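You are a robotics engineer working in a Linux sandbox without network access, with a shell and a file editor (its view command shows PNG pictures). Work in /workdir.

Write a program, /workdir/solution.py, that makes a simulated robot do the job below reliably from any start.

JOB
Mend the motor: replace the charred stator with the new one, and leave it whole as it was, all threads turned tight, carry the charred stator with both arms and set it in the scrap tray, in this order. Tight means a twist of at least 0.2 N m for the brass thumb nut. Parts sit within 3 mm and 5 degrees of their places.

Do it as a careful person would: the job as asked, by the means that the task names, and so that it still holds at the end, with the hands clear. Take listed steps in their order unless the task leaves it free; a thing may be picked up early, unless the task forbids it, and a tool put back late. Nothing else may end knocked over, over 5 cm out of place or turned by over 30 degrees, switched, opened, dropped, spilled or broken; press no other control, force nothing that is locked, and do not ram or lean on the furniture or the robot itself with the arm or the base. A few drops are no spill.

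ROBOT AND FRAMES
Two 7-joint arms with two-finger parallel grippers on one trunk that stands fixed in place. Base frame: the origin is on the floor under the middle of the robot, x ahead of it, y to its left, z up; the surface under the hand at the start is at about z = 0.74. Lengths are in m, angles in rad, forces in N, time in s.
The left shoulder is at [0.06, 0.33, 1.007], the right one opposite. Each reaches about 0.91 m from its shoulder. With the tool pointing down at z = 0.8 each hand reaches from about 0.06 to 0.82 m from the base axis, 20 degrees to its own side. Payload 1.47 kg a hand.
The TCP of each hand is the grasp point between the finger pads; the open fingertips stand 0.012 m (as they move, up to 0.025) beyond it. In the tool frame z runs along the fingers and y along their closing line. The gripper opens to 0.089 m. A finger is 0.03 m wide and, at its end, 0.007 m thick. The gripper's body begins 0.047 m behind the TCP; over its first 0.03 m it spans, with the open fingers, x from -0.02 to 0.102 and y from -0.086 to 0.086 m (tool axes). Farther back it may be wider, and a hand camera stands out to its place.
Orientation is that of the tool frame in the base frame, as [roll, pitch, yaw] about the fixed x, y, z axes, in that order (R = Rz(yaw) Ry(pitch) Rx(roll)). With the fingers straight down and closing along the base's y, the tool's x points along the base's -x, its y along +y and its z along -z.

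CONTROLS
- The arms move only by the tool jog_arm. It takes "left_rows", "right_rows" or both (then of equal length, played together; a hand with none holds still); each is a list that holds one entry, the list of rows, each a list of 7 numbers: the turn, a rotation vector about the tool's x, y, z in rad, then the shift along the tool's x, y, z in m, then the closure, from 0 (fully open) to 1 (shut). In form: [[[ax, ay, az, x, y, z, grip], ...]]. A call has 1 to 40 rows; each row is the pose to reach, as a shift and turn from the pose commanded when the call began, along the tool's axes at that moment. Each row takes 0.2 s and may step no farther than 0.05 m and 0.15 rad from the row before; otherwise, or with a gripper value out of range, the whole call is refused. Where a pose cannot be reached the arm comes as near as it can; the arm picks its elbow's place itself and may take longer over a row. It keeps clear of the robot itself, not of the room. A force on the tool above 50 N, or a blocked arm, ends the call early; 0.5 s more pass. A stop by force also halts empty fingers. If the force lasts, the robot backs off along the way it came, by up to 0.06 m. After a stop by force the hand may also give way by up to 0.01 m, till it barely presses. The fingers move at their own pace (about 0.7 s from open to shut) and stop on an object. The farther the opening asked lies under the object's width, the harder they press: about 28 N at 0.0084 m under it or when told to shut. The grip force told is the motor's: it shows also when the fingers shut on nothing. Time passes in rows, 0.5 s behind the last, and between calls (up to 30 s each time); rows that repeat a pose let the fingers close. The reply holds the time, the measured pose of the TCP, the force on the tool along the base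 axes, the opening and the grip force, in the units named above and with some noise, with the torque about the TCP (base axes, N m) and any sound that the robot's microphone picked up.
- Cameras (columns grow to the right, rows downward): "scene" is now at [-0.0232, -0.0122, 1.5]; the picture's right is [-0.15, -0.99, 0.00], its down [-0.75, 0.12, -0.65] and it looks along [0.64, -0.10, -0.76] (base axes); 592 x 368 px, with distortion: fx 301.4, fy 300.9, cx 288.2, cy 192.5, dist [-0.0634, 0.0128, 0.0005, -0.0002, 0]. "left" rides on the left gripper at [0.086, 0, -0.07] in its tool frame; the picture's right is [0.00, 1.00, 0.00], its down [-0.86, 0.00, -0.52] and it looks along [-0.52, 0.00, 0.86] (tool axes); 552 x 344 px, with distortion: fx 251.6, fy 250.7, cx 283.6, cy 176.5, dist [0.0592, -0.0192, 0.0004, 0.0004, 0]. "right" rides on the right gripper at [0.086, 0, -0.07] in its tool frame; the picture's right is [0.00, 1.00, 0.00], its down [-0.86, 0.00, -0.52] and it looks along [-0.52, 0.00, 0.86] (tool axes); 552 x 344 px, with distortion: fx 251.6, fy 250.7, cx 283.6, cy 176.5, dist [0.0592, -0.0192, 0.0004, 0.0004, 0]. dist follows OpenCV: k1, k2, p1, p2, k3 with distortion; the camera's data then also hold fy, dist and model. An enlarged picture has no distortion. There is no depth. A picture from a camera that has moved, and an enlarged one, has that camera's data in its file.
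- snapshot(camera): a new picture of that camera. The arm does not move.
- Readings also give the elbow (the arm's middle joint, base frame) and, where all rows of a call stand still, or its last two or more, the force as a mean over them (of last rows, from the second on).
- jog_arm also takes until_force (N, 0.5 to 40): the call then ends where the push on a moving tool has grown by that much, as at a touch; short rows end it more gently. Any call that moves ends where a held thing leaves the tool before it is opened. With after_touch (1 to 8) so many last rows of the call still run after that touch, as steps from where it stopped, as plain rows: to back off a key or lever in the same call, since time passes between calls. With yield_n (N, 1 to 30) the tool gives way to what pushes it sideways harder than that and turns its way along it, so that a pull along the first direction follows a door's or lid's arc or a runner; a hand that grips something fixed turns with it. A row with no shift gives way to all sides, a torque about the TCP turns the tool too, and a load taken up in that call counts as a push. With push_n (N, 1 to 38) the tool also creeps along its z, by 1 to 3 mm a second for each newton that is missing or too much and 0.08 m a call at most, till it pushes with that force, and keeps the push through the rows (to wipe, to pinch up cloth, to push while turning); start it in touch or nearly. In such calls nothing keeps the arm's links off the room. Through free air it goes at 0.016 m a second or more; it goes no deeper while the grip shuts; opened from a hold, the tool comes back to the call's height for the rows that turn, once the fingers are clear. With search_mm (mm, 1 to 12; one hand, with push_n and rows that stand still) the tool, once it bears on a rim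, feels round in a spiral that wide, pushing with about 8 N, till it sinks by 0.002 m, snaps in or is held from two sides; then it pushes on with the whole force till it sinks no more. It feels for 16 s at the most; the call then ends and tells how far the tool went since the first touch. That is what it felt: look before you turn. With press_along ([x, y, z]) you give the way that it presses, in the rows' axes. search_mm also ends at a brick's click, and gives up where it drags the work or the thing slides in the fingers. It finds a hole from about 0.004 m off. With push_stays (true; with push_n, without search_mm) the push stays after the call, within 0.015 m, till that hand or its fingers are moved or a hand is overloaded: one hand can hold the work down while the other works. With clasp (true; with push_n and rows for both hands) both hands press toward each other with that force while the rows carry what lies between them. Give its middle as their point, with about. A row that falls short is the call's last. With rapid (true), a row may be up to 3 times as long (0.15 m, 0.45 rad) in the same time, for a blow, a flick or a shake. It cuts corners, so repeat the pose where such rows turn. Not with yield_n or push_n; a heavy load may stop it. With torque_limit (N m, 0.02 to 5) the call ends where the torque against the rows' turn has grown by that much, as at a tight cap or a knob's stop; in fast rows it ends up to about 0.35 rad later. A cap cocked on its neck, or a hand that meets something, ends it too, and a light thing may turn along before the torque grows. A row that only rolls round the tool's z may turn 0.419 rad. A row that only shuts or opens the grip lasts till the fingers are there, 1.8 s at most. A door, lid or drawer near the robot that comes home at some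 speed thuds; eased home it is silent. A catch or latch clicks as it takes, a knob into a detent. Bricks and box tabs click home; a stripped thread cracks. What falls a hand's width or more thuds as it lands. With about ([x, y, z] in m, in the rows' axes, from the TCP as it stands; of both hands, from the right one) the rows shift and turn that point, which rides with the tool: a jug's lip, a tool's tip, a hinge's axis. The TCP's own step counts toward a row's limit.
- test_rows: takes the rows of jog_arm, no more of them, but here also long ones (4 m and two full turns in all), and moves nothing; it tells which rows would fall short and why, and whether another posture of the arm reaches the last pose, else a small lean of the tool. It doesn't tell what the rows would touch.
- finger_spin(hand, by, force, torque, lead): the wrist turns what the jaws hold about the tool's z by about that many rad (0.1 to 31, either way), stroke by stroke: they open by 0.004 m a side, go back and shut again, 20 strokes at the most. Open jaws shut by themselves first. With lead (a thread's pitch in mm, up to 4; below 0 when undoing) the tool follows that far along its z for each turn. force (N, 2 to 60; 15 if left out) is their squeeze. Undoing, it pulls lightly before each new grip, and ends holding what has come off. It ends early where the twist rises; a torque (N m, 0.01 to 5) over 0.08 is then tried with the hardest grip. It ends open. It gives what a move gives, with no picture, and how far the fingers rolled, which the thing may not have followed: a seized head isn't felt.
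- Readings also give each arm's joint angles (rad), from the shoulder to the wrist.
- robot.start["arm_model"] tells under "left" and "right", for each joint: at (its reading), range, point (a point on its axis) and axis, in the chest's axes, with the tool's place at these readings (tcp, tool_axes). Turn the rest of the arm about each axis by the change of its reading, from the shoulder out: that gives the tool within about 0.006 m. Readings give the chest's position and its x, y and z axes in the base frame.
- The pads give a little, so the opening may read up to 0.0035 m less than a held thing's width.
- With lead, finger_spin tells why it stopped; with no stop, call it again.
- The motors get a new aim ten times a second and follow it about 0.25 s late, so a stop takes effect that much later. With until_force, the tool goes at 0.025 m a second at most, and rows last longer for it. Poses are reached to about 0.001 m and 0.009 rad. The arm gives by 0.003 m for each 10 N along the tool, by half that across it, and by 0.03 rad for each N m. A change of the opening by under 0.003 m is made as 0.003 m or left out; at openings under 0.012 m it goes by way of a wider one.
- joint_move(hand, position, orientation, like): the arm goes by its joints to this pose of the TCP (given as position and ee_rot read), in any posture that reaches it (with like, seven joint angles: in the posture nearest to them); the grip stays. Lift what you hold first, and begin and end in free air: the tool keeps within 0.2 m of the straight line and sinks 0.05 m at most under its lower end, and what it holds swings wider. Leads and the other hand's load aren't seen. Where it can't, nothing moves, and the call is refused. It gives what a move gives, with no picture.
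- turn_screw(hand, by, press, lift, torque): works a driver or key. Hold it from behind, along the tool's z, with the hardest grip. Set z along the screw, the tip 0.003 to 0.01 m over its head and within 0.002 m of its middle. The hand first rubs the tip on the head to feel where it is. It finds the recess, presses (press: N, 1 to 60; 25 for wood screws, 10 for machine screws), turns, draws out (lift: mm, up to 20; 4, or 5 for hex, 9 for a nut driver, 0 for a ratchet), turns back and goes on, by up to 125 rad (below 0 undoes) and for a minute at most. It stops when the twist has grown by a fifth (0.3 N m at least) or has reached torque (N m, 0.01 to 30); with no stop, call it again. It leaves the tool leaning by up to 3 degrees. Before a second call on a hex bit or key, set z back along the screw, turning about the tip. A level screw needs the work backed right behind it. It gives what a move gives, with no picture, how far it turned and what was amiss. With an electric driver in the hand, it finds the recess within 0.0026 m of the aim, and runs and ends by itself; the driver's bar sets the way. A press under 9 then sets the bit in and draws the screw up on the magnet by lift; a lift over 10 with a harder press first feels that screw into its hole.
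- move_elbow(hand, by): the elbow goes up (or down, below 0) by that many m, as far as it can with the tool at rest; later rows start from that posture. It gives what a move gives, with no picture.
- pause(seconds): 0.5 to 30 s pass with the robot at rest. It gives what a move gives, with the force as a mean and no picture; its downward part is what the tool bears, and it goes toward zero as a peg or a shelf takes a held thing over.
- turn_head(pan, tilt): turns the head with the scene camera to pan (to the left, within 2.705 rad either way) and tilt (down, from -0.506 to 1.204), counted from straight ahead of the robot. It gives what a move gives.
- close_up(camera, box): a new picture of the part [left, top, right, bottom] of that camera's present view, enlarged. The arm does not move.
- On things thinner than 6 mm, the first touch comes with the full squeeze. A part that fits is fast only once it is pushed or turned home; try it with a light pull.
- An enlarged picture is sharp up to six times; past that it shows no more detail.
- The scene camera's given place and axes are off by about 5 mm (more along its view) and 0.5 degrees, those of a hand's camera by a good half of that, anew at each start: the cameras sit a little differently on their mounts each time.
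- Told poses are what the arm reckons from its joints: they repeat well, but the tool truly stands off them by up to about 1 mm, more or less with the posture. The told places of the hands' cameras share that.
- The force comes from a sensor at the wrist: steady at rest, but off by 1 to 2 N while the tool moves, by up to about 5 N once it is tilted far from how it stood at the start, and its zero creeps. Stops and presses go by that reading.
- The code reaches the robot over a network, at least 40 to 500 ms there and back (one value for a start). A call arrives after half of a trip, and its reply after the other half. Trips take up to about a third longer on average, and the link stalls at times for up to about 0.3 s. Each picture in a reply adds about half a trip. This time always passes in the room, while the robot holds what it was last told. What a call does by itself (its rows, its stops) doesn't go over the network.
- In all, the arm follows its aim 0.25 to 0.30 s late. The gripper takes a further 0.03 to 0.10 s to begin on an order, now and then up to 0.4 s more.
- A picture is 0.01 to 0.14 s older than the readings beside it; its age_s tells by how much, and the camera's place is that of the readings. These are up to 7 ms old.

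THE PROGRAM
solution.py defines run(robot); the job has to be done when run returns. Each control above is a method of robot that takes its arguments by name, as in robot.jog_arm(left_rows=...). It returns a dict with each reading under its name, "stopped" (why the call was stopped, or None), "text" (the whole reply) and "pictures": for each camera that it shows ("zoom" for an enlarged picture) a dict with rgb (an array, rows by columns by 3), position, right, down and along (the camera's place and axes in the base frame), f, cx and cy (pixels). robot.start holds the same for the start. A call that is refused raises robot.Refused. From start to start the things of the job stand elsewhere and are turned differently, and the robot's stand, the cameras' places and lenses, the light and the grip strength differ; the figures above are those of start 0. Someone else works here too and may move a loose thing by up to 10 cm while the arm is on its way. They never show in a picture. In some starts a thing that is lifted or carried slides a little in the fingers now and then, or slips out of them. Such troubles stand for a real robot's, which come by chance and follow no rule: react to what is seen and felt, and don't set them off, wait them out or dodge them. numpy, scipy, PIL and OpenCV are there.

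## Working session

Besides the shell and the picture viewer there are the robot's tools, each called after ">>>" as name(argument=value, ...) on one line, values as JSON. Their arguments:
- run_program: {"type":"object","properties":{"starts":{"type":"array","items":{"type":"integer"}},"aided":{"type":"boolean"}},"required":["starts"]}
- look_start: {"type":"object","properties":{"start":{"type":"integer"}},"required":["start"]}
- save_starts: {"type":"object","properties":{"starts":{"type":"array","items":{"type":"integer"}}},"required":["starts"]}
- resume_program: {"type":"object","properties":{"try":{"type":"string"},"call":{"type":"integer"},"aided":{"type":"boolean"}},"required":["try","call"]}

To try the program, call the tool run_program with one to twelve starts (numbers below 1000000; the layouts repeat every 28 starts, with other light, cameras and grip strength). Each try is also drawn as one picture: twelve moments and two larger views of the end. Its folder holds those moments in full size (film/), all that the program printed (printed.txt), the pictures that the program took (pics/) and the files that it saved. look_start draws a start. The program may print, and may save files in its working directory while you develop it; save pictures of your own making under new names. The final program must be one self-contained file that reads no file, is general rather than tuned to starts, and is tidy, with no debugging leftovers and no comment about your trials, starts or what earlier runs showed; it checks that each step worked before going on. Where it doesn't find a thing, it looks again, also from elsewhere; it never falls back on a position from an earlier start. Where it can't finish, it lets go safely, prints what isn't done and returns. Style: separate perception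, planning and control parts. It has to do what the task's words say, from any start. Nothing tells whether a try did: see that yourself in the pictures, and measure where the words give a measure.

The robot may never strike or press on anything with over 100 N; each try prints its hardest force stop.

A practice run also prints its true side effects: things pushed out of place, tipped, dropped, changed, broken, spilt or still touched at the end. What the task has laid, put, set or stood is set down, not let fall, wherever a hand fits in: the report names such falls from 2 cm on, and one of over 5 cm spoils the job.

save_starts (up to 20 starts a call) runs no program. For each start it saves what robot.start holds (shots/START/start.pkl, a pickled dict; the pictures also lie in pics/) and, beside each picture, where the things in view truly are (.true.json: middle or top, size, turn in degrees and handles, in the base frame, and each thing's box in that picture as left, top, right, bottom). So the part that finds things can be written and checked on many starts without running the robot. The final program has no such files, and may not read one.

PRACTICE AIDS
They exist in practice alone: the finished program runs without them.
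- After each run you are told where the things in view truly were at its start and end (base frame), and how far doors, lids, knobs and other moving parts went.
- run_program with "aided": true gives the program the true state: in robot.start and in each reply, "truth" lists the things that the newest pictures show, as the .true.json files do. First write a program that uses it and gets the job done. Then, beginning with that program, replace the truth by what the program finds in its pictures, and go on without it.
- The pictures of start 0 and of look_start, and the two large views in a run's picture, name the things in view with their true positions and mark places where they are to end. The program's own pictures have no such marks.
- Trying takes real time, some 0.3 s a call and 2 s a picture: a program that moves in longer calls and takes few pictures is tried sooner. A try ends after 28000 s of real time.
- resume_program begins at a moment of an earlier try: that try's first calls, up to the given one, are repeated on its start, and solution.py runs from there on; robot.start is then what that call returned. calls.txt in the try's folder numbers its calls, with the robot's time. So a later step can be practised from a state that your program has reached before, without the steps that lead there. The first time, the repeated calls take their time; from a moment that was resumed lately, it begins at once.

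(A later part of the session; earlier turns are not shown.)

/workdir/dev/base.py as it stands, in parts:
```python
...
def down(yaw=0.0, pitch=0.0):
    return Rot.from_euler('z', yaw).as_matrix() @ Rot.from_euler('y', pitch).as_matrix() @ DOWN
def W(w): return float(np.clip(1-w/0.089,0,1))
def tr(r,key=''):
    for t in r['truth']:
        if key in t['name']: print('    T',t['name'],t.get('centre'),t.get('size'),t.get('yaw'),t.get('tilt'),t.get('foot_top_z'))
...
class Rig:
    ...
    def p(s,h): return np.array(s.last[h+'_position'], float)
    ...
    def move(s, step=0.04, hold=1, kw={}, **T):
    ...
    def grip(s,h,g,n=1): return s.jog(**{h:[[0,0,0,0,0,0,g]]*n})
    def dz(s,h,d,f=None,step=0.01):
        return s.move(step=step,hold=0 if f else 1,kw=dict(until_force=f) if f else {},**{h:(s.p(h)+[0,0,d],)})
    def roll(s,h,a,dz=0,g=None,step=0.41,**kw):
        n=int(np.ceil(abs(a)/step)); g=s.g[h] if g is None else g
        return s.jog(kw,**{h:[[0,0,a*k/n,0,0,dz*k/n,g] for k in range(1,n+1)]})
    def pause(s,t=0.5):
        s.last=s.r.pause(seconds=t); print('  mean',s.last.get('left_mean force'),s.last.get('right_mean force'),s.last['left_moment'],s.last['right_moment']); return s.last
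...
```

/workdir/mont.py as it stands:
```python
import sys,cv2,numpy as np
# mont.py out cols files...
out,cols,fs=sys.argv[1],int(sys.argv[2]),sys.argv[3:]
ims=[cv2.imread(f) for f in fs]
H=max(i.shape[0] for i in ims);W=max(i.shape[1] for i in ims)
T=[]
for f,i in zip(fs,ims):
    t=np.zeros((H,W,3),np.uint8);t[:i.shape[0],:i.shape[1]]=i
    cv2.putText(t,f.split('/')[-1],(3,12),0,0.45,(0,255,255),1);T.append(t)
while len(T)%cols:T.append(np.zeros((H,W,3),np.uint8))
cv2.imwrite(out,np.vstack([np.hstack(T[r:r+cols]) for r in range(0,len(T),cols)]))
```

>>> run_program(starts=[10,13,14,15,17,18,20,23,24,27], aided=true)

```text
start 10: the program ran to its end; ended at 4 s after 4 calls; force stops 0; side effects: none; picture: runs/012_start10/film.png
truly, at the start (base frame, m): new stator middle [0.707, -0.435, 0.814], turned -106.0 degrees; maroon top cover middle [0.705, -0.18, 0.811], turned -90.0 degrees; brass thumb nut middle [0.793, -0.18, 0.811], turned -90.0 degrees; brass thumb nut middle [0.661, -0.104, 0.811], turned -90.0 degrees; brass thumb nut middle [0.661, -0.256, 0.811], turned -90.0 degrees; charred stator middle [0.705, -0.18, 0.805], turned -90.0 degrees; scrap top [0.792, 0.249, 0.744], turned -63.0 degrees; maroon motor housing middle [0.705, -0.18, 0.775], turned -90.0 degrees
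truly, at the end (base frame, m): new stator middle [0.707, -0.435, 0.814], turned -106.0 degrees; maroon top cover middle [0.705, -0.18, 0.811], turned -90.0 degrees; brass thumb nut middle [0.793, -0.18, 0.811], turned -90.0 degrees; brass thumb nut middle [0.661, -0.104, 0.811], turned -90.0 degrees; brass thumb nut middle [0.661, -0.256, 0.811], turned -90.0 degrees; charred stator middle [0.705, -0.18, 0.805], turned -90.0 degrees; scrap top [0.792, 0.249, 0.744], turned -63.0 degrees; drying oven timer dial middle [0.572, 0.609, 1.066], turned to 0.0 degrees (shut 0.0, open 270.0)
truly, parts that move: drying oven timer dial turns from 0 (shut) to 270 (open) degrees: 0 at the start, 0 to 0 on the way, 0 at the end

start 13: the program ran to its end; ended at 5 s after 4 calls; force stops 0; side effects: none; picture: runs/012_start13/film.png
truly, at the start (base frame, m): new stator middle [0.618, -0.384, 0.814], turned -85.0 degrees; maroon top cover middle [0.655, -0.13, 0.811], turned -90.0 degrees; brass thumb nut middle [0.743, -0.13, 0.811], turned -90.0 degrees; brass thumb nut middle [0.611, -0.054, 0.811], turned -90.0 degrees; brass thumb nut middle [0.611, -0.206, 0.811], turned -90.0 degrees; charred stator middle [0.655, -0.13, 0.805], turned -90.0 degrees; scrap top [0.713, 0.22, 0.744], turned -80.0 degrees; round stator block middle [0.618, -0.384, 0.755], turned -85.0 degrees; maroon motor housing middle [0.655, -0.13, 0.775], turned -90.0 degrees; round stator block middle [0.615, -0.56, 0.755], turned -76.0 degrees
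truly, at the end (base frame, m): new stator middle [0.618, -0.384, 0.814], turned -85.0 degrees; maroon top cover middle [0.655, -0.13, 0.811], turned -90.0 degrees; brass thumb nut middle [0.743, -0.13, 0.811], turned -90.0 degrees; brass thumb nut middle [0.611, -0.054, 0.811], turned -90.0 degrees; brass thumb nut middle [0.611, -0.206, 0.811], turned -90.0 degrees; charred stator middle [0.655, -0.13, 0.805], turned -90.0 degrees; scrap top [0.713, 0.22, 0.744], turned -80.0 degrees; round stator block middle [0.618, -0.384, 0.755], turned -85.0 degrees

start 14: the program ran to its end; ended at 5 s after 4 calls; force stops 0; side effects: none; picture: runs/012_start14/film.png
truly, at the start (base frame, m): new stator middle [0.653, -0.239, 0.814], turned -89.0 degrees; maroon top cover middle [0.655, -0.03, 0.811], turned -90.0 degrees; brass thumb nut middle [0.743, -0.03, 0.811], turned -90.0 degrees; brass thumb nut middle [0.611, 0.046, 0.811], turned -90.0 degrees; brass thumb nut middle [0.611, -0.106, 0.811], turned -90.0 degrees; charred stator middle [0.655, -0.03, 0.805], turned -90.0 degrees; scrap top [0.732, 0.294, 0.744], turned -94.0 degrees; round stator block middle [0.653, -0.239, 0.755], turned -89.0 degrees; maroon motor housing middle [0.655, -0.03, 0.775], turned -90.0 degrees
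truly, at the end (base frame, m): new stator middle [0.653, -0.239, 0.814], turned -89.0 degrees; maroon top cover middle [0.655, -0.03, 0.811], turned -90.0 degrees; brass thumb nut middle [0.743, -0.03, 0.811], turned -90.0 degrees; brass thumb nut middle [0.611, 0.046, 0.811], turned -90.0 degrees; brass thumb nut middle [0.611, -0.106, 0.811], turned -90.0 degrees; charred stator middle [0.655, -0.03, 0.805], turned -90.0 degrees; scrap top [0.732, 0.294, 0.744], turned -94.0 degrees

start 15: the program ran to its end; ended at 4 s after 4 calls; force stops 0; side effects: none; picture: runs/012_start15/film.png
truly, at the start (base frame, m): new stator middle [0.628, -0.469, 0.814], turned -114.0 degrees; maroon top cover middle [0.705, -0.18, 0.811], turned -90.0 degrees; brass thumb nut middle [0.793, -0.18, 0.811], turned -90.0 degrees; brass thumb nut middle [0.661, -0.104, 0.811], turned -90.0 degrees; brass thumb nut middle [0.661, -0.256, 0.811], turned -90.0 degrees; charred stator middle [0.705, -0.18, 0.805], turned -90.0 degrees; scrap top [0.71, 0.232, 0.744], turned -58.0 degrees; scrap tray middle [0.71, 0.232, 0.757], turned -58.0 degrees; maroon motor housing middle [0.705, -0.18, 0.775], turned -90.0 degrees; round stator block middle [0.628, -0.469, 0.755], turned -114.0 degrees
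truly, at the end (base frame, m): new stator middle [0.628, -0.469, 0.814], turned -114.0 degrees; maroon top cover middle [0.705, -0.18, 0.811], turned -90.0 degrees; brass thumb nut middle [0.793, -0.18, 0.811], turned -90.0 degrees; brass thumb nut middle [0.661, -0.104, 0.811], turned -90.0 degrees; brass thumb nut middle [0.661, -0.256, 0.811], turned -90.0 degrees; charred stator middle [0.705, -0.18, 0.805], turned -90.0 degrees; scrap top [0.71, 0.232, 0.744], turned -58.0 degrees; drying oven timer dial middle [0.572, 0.609, 1.066], turned to 0.0 degrees (shut 0.0, open 270.0); round stator block middle [0.628, -0.469, 0.755], turned -114.0 degrees
truly, parts that move: drying oven timer dial turns from 0 (shut) to 270 (open) degrees: 0 at the start, 0 to 0 on the way, 0 at the end

start 17: the program ran to its end; ended at 4 s after 4 calls; force stops 0; side effects: none; picture: runs/012_start17/film.png
truly, at the start (base frame, m): new stator middle [0.735, -0.35, 0.814], turned -95.0 degrees; maroon top cover middle [0.705, -0.13, 0.811], turned -90.0 degrees; brass thumb nut middle [0.793, -0.13, 0.811], turned -90.0 degrees; brass thumb nut middle [0.661, -0.054, 0.811], turned -90.0 degrees; brass thumb nut middle [0.661, -0.206, 0.811], turned -90.0 degrees; charred stator middle [0.705, -0.13, 0.805], turned -90.0 degrees; scrap top [0.8, 0.166, 0.744], turned -72.0 degrees; maroon motor housing middle [0.705, -0.13, 0.775], turned -90.0 degrees
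truly, at the end (base frame, m): new stator middle [0.735, -0.35, 0.814], turned -95.0 degrees; maroon top cover middle [0.705, -0.13, 0.811], turned -90.0 degrees; brass thumb nut middle [0.793, -0.13, 0.811], turned -90.0 degrees; brass thumb nut middle [0.661, -0.054, 0.811], turned -90.0 degrees; brass thumb nut middle [0.661, -0.206, 0.811], turned -90.0 degrees; charred stator middle [0.705, -0.13, 0.805], turned -90.0 degrees; scrap top [0.8, 0.166, 0.744], turned -72.0 degrees; round stator block middle [0.592, -0.565, 0.755], turned -80.0 degrees

start 18: the program ran to its end; ended at 4 s after 4 calls; force stops 0; side effects: none; picture: runs/012_start18/film.png
truly, at the start (base frame, m): new stator middle [0.648, -0.339, 0.814], turned -69.0 degrees; maroon top cover middle [0.705, -0.08, 0.811], turned -90.0 degrees; brass thumb nut middle [0.793, -0.08, 0.811], turned -90.0 degrees; brass thumb nut middle [0.661, -0.004, 0.811], turned -90.0 degrees; brass thumb nut middle [0.661, -0.156, 0.811], turned -90.0 degrees; charred stator middle [0.705, -0.08, 0.805], turned -90.0 degrees; scrap top [0.74, 0.314, 0.744], turned -68.0 degrees; round stator block middle [0.648, -0.339, 0.755], turned -69.0 degrees; maroon motor housing middle [0.705, -0.08, 0.775], turned -90.0 degrees; round stator block middle [0.67, -0.521, 0.755], turned -112.0 degrees; scrap tray middle [0.74, 0.314, 0.757], turned -68.0 degrees
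truly, at the end (base frame, m): new stator middle [0.648, -0.339, 0.814], turned -69.0 degrees; maroon top cover middle [0.705, -0.08, 0.811], turned -90.0 degrees; brass thumb nut middle [0.793, -0.08, 0.811], turned -90.0 degrees; brass thumb nut middle [0.661, -0.004, 0.811], turned -90.0 degrees; brass thumb nut middle [0.661, -0.156, 0.811], turned -90.0 degrees; charred stator middle [0.705, -0.08, 0.805], turned -90.0 degrees; scrap top [0.74, 0.314, 0.744], turned -68.0 degrees

start 20: the program ran to its end; ended at 4 s after 4 calls; force stops 0; side effects: none; picture: runs/012_start20/film.png
truly, at the start (base frame, m): new stator middle [0.565, -0.254, 0.814], turned -117.0 degrees; maroon top cover middle [0.655, 0.02, 0.811], turned -90.0 degrees; brass thumb nut middle [0.742, 0.02, 0.811], turned -90.0 degrees; brass thumb nut middle [0.611, 0.096, 0.811], turned -90.0 degrees; brass thumb nut middle [0.611, -0.056, 0.811], turned -90.0 degrees; charred stator middle [0.655, 0.02, 0.805], turned -90.0 degrees; scrap top [0.731, 0.377, 0.744], turned -94.0 degrees; maroon motor housing middle [0.655, 0.02, 0.775], turned -90.0 degrees; scrap tray middle [0.731, 0.377, 0.757], turned -94.0 degrees
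truly, at the end (base frame, m): new stator middle [0.565, -0.254, 0.814], turned -117.0 degrees; maroon top cover middle [0.655, 0.02, 0.811], turned -90.0 degrees; brass thumb nut middle [0.742, 0.02, 0.811], turned -90.0 degrees; brass thumb nut middle [0.611, 0.096, 0.811], turned -90.0 degrees; brass thumb nut middle [0.611, -0.056, 0.811], turned -90.0 degrees; charred stator middle [0.655, 0.02, 0.805], turned -90.0 degrees; scrap top [0.731, 0.377, 0.744], turned -94.0 degrees; round stator block middle [0.565, -0.254, 0.755], turned -117.0 degrees

start 23: the program ran to its end; ended at 5 s after 4 calls; force stops 0; side effects: none; picture: runs/012_start23/film.png
truly, at the start (base frame, m): new stator middle [0.604, -0.349, 0.814], turned -79.0 degrees; maroon top cover middle [0.705, -0.08, 0.811], turned -90.0 degrees; brass thumb nut middle [0.793, -0.08, 0.811], turned -90.0 degrees; brass thumb nut middle [0.661, -0.004, 0.811], turned -90.0 degrees; brass thumb nut middle [0.661, -0.156, 0.811], turned -90.0 degrees; charred stator middle [0.705, -0.08, 0.805], turned -90.0 degrees; scrap top [0.754, 0.295, 0.744], turned -95.0 degrees; round stator block middle [0.604, -0.349, 0.755], turned -79.0 degrees; maroon motor housing middle [0.705, -0.08, 0.775], turned -90.0 degrees
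truly, at the end (base frame, m): new stator middle [0.604, -0.349, 0.814], turned -79.0 degrees; maroon top cover middle [0.705, -0.08, 0.811], turned -90.0 degrees; brass thumb nut middle [0.793, -0.08, 0.811], turned -90.0 degrees; brass thumb nut middle [0.661, -0.004, 0.811], turned -90.0 degrees; brass thumb nut middle [0.661, -0.156, 0.811], turned -90.0 degrees; charred stator middle [0.705, -0.08, 0.805], turned -90.0 degrees; scrap top [0.754, 0.295, 0.744], turned -95.0 degrees; round stator block middle [0.604, -0.349, 0.755], turned -79.0 degrees

start 24: the program ran to its end; ended at 5 s after 4 calls; force stops 0; side effects: none; picture: runs/012_start24/film.png
truly, at the start (base frame, m): new stator middle [0.734, -0.413, 0.814], turned -88.0 degrees; maroon top cover middle [0.705, -0.18, 0.811], turned -90.0 degrees; brass thumb nut middle [0.793, -0.18, 0.811], turned -90.0 degrees; brass thumb nut middle [0.661, -0.104, 0.811], turned -90.0 degrees; brass thumb nut middle [0.661, -0.256, 0.811], turned -90.0 degrees; charred stator middle [0.705, -0.18, 0.805], turned -90.0 degrees; scrap top [0.73, 0.123, 0.744], turned -91.0 degrees; scrap tray middle [0.73, 0.123, 0.757], turned -91.0 degrees; maroon motor housing middle [0.705, -0.18, 0.775], turned -90.0 degrees
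truly, at the end (base frame, m): new stator middle [0.734, -0.413, 0.814], turned -88.0 degrees; maroon top cover middle [0.705, -0.18, 0.811], turned -90.0 degrees; brass thumb nut middle [0.793, -0.18, 0.811], turned -90.0 degrees; brass thumb nut middle [0.661, -0.104, 0.811], turned -90.0 degrees; brass thumb nut middle [0.661, -0.256, 0.811], turned -90.0 degrees; charred stator middle [0.705, -0.18, 0.805], turned -90.0 degrees; scrap top [0.73, 0.123, 0.744], turned -91.0 degrees; drying oven timer dial middle [0.572, 0.609, 1.066], turned to 0.0 degrees (shut 0.0, open 270.0)
truly, parts that move: drying oven timer dial turns from 0 (shut) to 270 (open) degrees: 0 at the start, 0 to 0 on the way, 0 at the end

start 27: the program ran to its end; ended at 4 s after 4 calls; force stops 0; side effects: none; picture: runs/012_start27/film.png
truly, at the start (base frame, m): new stator middle [0.677, -0.425, 0.814], turned -83.0 degrees; maroon top cover middle [0.655, -0.13, 0.811], turned -90.0 degrees; brass thumb nut middle [0.743, -0.13, 0.811], turned -90.0 degrees; brass thumb nut middle [0.611, -0.054, 0.811], turned -90.0 degrees; brass thumb nut middle [0.611, -0.206, 0.811], turned -90.0 degrees; charred stator middle [0.655, -0.13, 0.805], turned -90.0 degrees; scrap top [0.708, 0.221, 0.744], turned -89.0 degrees; round stator block middle [0.677, -0.425, 0.755], turned -83.0 degrees; maroon motor housing middle [0.655, -0.13, 0.775], turned -90.0 degrees; scrap tray middle [0.708, 0.221, 0.757], turned -89.0 degrees; round stator block middle [0.653, -0.598, 0.755], turned -70.0 degrees
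truly, at the end (base frame, m): new stator middle [0.677, -0.425, 0.814], turned -83.0 degrees; maroon top cover middle [0.655, -0.13, 0.811], turned -90.0 degrees; brass thumb nut middle [0.743, -0.13, 0.811], turned -90.0 degrees; brass thumb nut middle [0.611, -0.054, 0.811], turned -90.0 degrees; brass thumb nut middle [0.611, -0.206, 0.811], turned -90.0 degrees; charred stator middle [0.655, -0.13, 0.805], turned -90.0 degrees; scrap top [0.708, 0.221, 0.744], turned -89.0 degrees
```

```bash
cd /workdir; cat > dev/top.py <<'E'
import pickle,glob,cv2,numpy as np
def project(p,X):
    d=X-p['position']; z=d@p['along']; x=d@p['right']/z; y=d@p['down']/z
    if 'dist' in p:
        k1,k2,p1,p2,k3=p['dist']; r2=x*x+y*y; k=1+r2*(k1+r2*(k2+r2*k3))
        x,y=x*k+2*p1*x*y+p2*(r2+2*x*x), y*k+p1*(r2+2*y*y)+2*p2*x*y
    return p['f']*x+p['cx'], p.get('fy',p['f'])*y+p['cy']
out=[]
for f in sorted(glob.glob('runs/01[12]_start*/view.pkl'),key=lambda f:int(f.split('start')[1].split('/')[0])):
    r,z=pickle.load(open(f,'rb')); p=r['pictures']['scene']
    m=[t for t in r['truth'] if t['name']=='maroon top cover'][0]['centre']
    xs=m[0]+0.45-np.arange(175)*0.004; ys=m[1]+0.85-np.arange(420)*0.004
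    X=np.stack(np.broadcast_arrays(xs[:,None],ys[None,:],0.74),-1)
    u,v=project(p,X); im=cv2.remap(p['rgb'],u.astype('f4'),v.astype('f4'),cv2.INTER_LINEAR)[:,:,::-1].copy()
    im[::25,::5]=255; im[::5,12::25]=255
    cv2.putText(im,f.split('/')[1][4:]+str(m[:2]),(3,12),0,0.45,(0,255,255),1)
    out.append(im)
cv2.imwrite('pics/a.png',np.vstack([np.hstack(out[k:k+4]) for k in range(0,20,4)]))
E
python3 dev/top.py
```

```text
(no output)
```

View /workdir/pics/a.png

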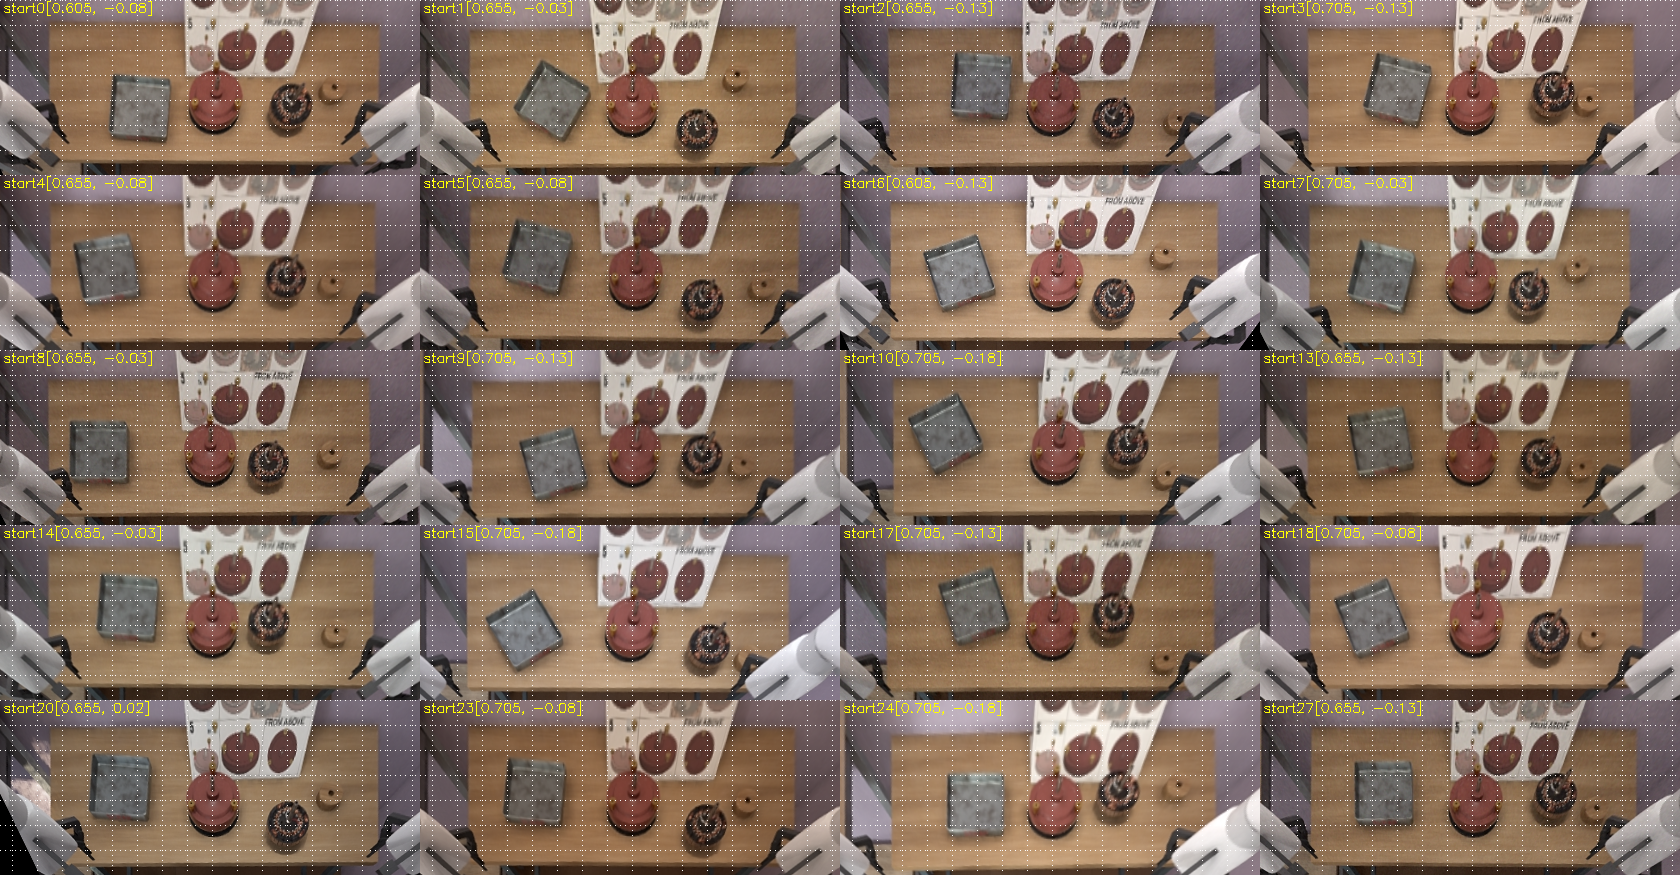

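```bash
cd /workdir
cat > dev/e9.py <<'E'
import pickle
def run(robot):
    g=Rig(robot); h='right'; m=np.array([0.705,-0.03]); V=[]
    def keep(h):
        r=robot.snapshot(camera=h); V.append((h,dict(g.last),r)); return r
    g.move(left=([0.45,0.36,1.02],down(0.8),0),right=([0.55,-0.1,1.0],down(0),0))
    g.move(right=([0.68,-0.04,0.93],down(0.2,-0.25),W(0.07)))
    keep(h)
    R=down(0.2,-0.25); p=np.r_[m,0.819]-R[:,2]*0.0235
    g.move(right=(p+[0,0,0.08],R)); g.move(right=(p,R)); g.grip(h,1)
    g.dz(h,0.003,step=0.001); g.pause()
    for k in range(3):
        g.move(right=(g.p(h)+[-0.033,-0.008,0],),step=0.004,hold=0)
    g.pause()
    tr(keep(h),'maroon')
    g.grip(h,W(0.07)); g.dz(h,0.09,step=0.03)
    T={t['name']:t for t in keep(h)['truth']}; m=np.array(T['maroon top cover']['centre'][:2]); print(m)
    g.move(right=([*m,0.92],down(0.2),0)); keep(h)
    for k in range(4):
        g.roll(h,1.3); g.last=robot.pause(seconds=0.5); keep(h)
    g.move(right=([*m,0.99],None,0)); keep(h)
    g.roll(h,-2.6);g.last=robot.pause(seconds=0.5);keep(h);g.roll(h,-2.6);g.last=robot.pause(seconds=0.5);keep(h)
    g.move(right=([0.63,-0.247,0.95],down(-0.3),0)); keep(h)
    h='left'
    g.move(left=([0.68,0.317,0.93],down(0.2),W(0.03))); keep(h)
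    a=np.radians(-13); c=np.array([0.734,0.317]); w=c-0.1085*np.array([np.cos(a),np.sin(a)])
    g.move(left=([*w,0.90],down(a+np.pi/2),W(0.03))); keep(h)
    g.move(left=([*w,0.78],down(a+np.pi/2),W(0.03))); keep(h)
    g.grip(h,1,2); g.pause()
    g.move(left=([0.51,0.33,0.78],down(np.pi/2)),step=0.005,hold=0); g.pause()
    g.grip(h,W(0.03)); g.dz(h,0.12,step=0.03)
    g.move(left=([0.58,0.33,0.93],down(0.2),0))
    tr(keep(h),'scrap')
    robot.turn_head(pan=0.9,tilt=0.6); robot.snapshot(camera='scene')
    robot.turn_head(pan=-0.9,tilt=0.6); robot.snapshot(camera='scene')
    pickle.dump(V,open('views.pkl','wb'))
E
cat dev/base.py dev/e9.py > solution.py
```

```text
(no output)
```

>>> run_program(starts=[7], aided=true)

```text
start 7: the program ran to its end; ended at 70 s after 58 calls; force stops 0; side effects: none; picture: runs/013_start7/film.png
truly, at the start (base frame, m): new stator middle [0.648, -0.247, 0.814], turned -73.0 degrees; maroon top cover middle [0.705, -0.03, 0.811], turned -90.0 degrees; brass thumb nut middle [0.793, -0.03, 0.811], turned -90.0 degrees; brass thumb nut middle [0.661, 0.046, 0.811], turned -90.0 degrees; brass thumb nut middle [0.661, -0.106, 0.811], turned -90.0 degrees; charred stator middle [0.705, -0.03, 0.805], turned -90.0 degrees; scrap top [0.734, 0.317, 0.744], turned -103.0 degrees; round stator block middle [0.648, -0.247, 0.755], turned -73.0 degrees; maroon motor housing middle [0.705, -0.03, 0.775], turned -90.0 degrees
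truly, at the end (base frame, m): new stator middle [0.648, -0.247, 0.814], turned -73.0 degrees; maroon top cover middle [0.701, -0.032, 0.811], turned -92.0 degrees; brass thumb nut middle [0.789, -0.035, 0.811], turned -92.0 degrees; brass thumb nut middle [0.66, 0.045, 0.811], turned -92.0 degrees; brass thumb nut middle [0.655, -0.106, 0.811], turned -92.0 degrees; charred stator middle [0.701, -0.032, 0.805], turned -92.0 degrees; scrap top [0.619, 0.332, 0.744], turned -90.0 degrees; scrap tray middle [0.619, 0.332, 0.757], turned -90.0 degrees; round stator block middle [0.648, -0.247, 0.755], turned -73.0 degrees; maroon motor housing middle [0.701, -0.032, 0.776], turned -92.0 degrees; round stator block middle [0.778, -0.448, 0.755], turned -71.0 degrees; motor leaflet middle [0.927, -0.161, 0.873], turned -90.0 degrees
0.0, -0.3] M [-0.02, 0.01, 0.0] w 0.0696 0.0 J7 -2.88  
[ 0.701 -0.032]
r t 23.9 at [0.6993, -0.0331, 0.9185] [3.138, -0.002, -2.941] F [0.3, -0.1, 0.3] M [0.02, 0.05, 0.01] w 0.0888 0.0 J7 -2.95  
r t 25.7 at [0.699, -0.0327, 0.9187] [3.141, -0.003, 2.044] F [0.1, 0.2, 0.2] M [-0.03, 0.02, 0.02] w 0.0888 0.1 J7 -1.639  
r t 28.4 at [0.6992, -0.0326, 0.9191] [-3.138, -0.002, 0.746] F [0.4, -0.1, 0.4] M [0.02, 0.06, 0.01] w 0.0888 0.0 J7 -0.34  
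r t 31.1 at [0.699, -0.0326, 0.9185] [-3.141, 0.002, -0.56] F [0.1, 0.0, 0.3] M [-0.01, 0.02, 0.01] w 0.0888 0.0 J7 0.948  
r t 33.0 at [0.699, -0.0326, 0.9186] [-3.141, 0.002, -0.557] F [0.1, 0.0, 0.4] M [0.0, 0.02, 0.01] w 0.0888 0.1 J7 0.946  
r t 35.0 at [0.699, -0.0329, 0.9216] [-3.14, 0.0, -0.557] F [0.2, 0.1, 0.0] M [-0.01, 0.02, 0.0] w 0.0888 0.2 J7 0.948  
r t 37.2 at [0.6984, -0.0329, 0.9215] [3.138, 0.0, 2.045] F [0.1, 0.2, 0.0] M [-0.03, 0.02, 0.01] w 0.0888 0.1 J7 -1.581  
r t 40.8 at [0.6984, -0.0331, 0.9212] [3.141, 0.002, -2.606] F [0.2, 0.4, 0.2] M [-0.06, 0.03, 0.01] w 0.0888 0.0 J7 -3.079  
r t 44.2 at [0.6287, -0.2471, 0.95] [-3.14, 0.005, 2.84] F [0.2, 0.3, 0.0] M [-0.05, 0.02, -0.01] w 0.0888 0.2 J7 -2.241  
l t 46.5 at [0.6802, 0.317, 0.9297] [3.136, -0.004, -2.939] F [-0.2, -0.2, -0.5] M [0.04, -0.02, 0.01] w 0.0296 0.0 J7 -3.056  
l t 49.2 at [0.6288, 0.3417, 0.8999] [-3.136, 0.0, -1.8] F [0.1, 0.3, -0.3] M [-0.04, 0.02, 0.0] w 0.0296 0.0 J7 -2.028  
l t 50.8 at [0.6278, 0.3406, 0.7801] [3.14, -0.002, -1.801] F [-0.1, 0.2, 0.0] M [-0.02, -0.02, 0.01] w 0.0296 0.1 J7 -2.114  
l t 52.3 at [0.6277, 0.3406, 0.7804] [3.142, -0.002, -1.804] F [-0.3, 0.1, -0.1] M [-0.18, 0.09, -0.17] w 0.0032 18.2 J7 -2.115  
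  mean [-0.58, -0.12, -0.01] [0.03, 0.05, 0.16] [0.11, -0.05, -0.03] [-0.01, 0.0, 0.0]
l t 58.8 at [0.5104, 0.3294, 0.7803] [-3.136, 0.002, -1.566] F [1.7, 0.8, 2.0] M [-0.17, -0.03, -0.08] w 0.0027 18.8 J7 -1.845  
  mean [1.45, 1.03, 2.45] [0.24, 0.18, 0.11] [-0.22, 0.0, -0.03] [-0.03, 0.04, 0.0]
l t 61.1 at [0.5103, 0.3294, 0.7796] [-3.142, -0.003, -1.566] F [0.2, 0.0, -0.1] M [0.01, 0.02, 0.01] w 0.03 0.0 J7 -1.852  
l t 62.7 at [0.5104, 0.3299, 0.8997] [-3.14, -0.002, -1.566] F [-0.1, -0.1, -0.2] M [0.01, -0.01, 0.0] w 0.03 0.1 J7 -1.587  
l t 65.8 at [0.5798, 0.3294, 0.9304] [-3.14, -0.005, -2.941] F [0.0, 0.0, -0.2] M [0.0, 0.0, 0.01] w 0.0888 0.1 J7 -3.074  
    T scrap None [0.214, 0.214] -90.0 None None
    T scrap tray [0.619, 0.332, 0.757] [0.22, 0.22, 0.035] -90.0 0 [0.74, 0.775]
```

```bash
cd /workdir; P=$(ls -d runs/* | tail -1); echo $P; cat $P/printed.txt | cut -c1-140 | sed -n 3,18p; python3 mont.py pics/a.png 3 $(ls $P/pics/*.png | tail -n 6)
```

```text
runs/013_start7
r t 3.9 at [0.6804, -0.0414, 0.93] [-3.141, 0.251, -2.945] F [-0.1, -0.1, 0.0] M [0.01, -0.01, -0.01] w 0.07 0.1 J7 -3.061  
r t 5.1 at [0.6995, -0.0303, 0.9216] [-3.141, 0.248, -2.935] F [-0.2, 0.2, 0.3] M [-0.03, -0.01, 0.01] w 0.07 0.0 J7 -3.061  
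r t 6.3 at [0.6984, -0.0313, 0.8417] [3.141, 0.25, -2.944] F [0.0, 0.0, 0.2] M [0.0, 0.01, 0.0] w 0.07 0.1 J7 -3.065  
r t 7.5 at [0.6994, -0.0308, 0.842] [-3.142, 0.253, -2.943] F [0.5, 2.0, 0.3] M [-0.05, 0.0, -0.02] w 0.044 20.9 J7 -3.068  
r t 9.2 at [0.6994, -0.0309, 0.8421] [3.141, 0.252, -2.939] F [3.0, 3.8, -3.8] M [-0.13, -0.06, 0.18] w 0.044 20.7 J7 -3.005  
  mean [0.01, 0.03, -0.2] [2.84, 3.54, -3.79] [0.0, 0.03, 0.0] [-0.1, -0.05, 0.13]
r t 13.1 at [0.6679, -0.0408, 0.8512] [-3.14, 0.264, -2.95] F [-0.7, 0.0, 1.2] M [0.02, 0.03, 0.01] w 0.0 16.7 J7 -2.948 stopped in row 9 (r
r t 15.6 at [0.6348, -0.0479, 0.8509] [-3.14, 0.264, -2.948] F [0.0, 0.1, 0.1] M [0.01, 0.01, 0.01] w 0.0 16.7 J7 -2.922  
r t 18.0 at [0.6023, -0.0558, 0.8515] [-3.14, 0.264, -2.948] F [-0.2, 0.2, 0.1] M [-0.03, -0.01, -0.01] w 0.0 16.5 J7 -2.889  
  mean [0.08, 0.05, -0.16] [-0.11, 0.17, -0.05] [0.0, 0.01, 0.0] [-0.01, -0.01, 0.0]
    T maroon top cover [0.701, -0.032, 0.811] [0.196, 0.196, 0.036] -92.0 0 [0.793, 0.829]
    T maroon motor housing [0.701, -0.032, 0.776] [0.196, 0.196, 0.071] -92.0 0 [0.74, 0.811]
r t 20.5 at [0.6025, -0.0558, 0.8514] [-3.14, 0.264, -2.948] F [0.0, 0.2, -0.1] M [-0.02, -0.01, 0.0] w 0.0696 0.1 J7 -2.89  
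r t 22.0 at [0.6021, -0.0562, 0.9415] [3.142, 0.264, -2.95] F [0.2, 0.0, -0.3] M [-0.02, 0.01, 0.0] w 0.0696 0.0 J7 -2.88  
[ 0.701 -0.032]
r t 23.9 at [0.6993, -0.0331, 0.9185] [3.138, -0.002, -2.941] F [0.3, -0.1, 0.3] M [0.02, 0.05, 0.01] w 0.0888 0.0 J7 -2.95  
```

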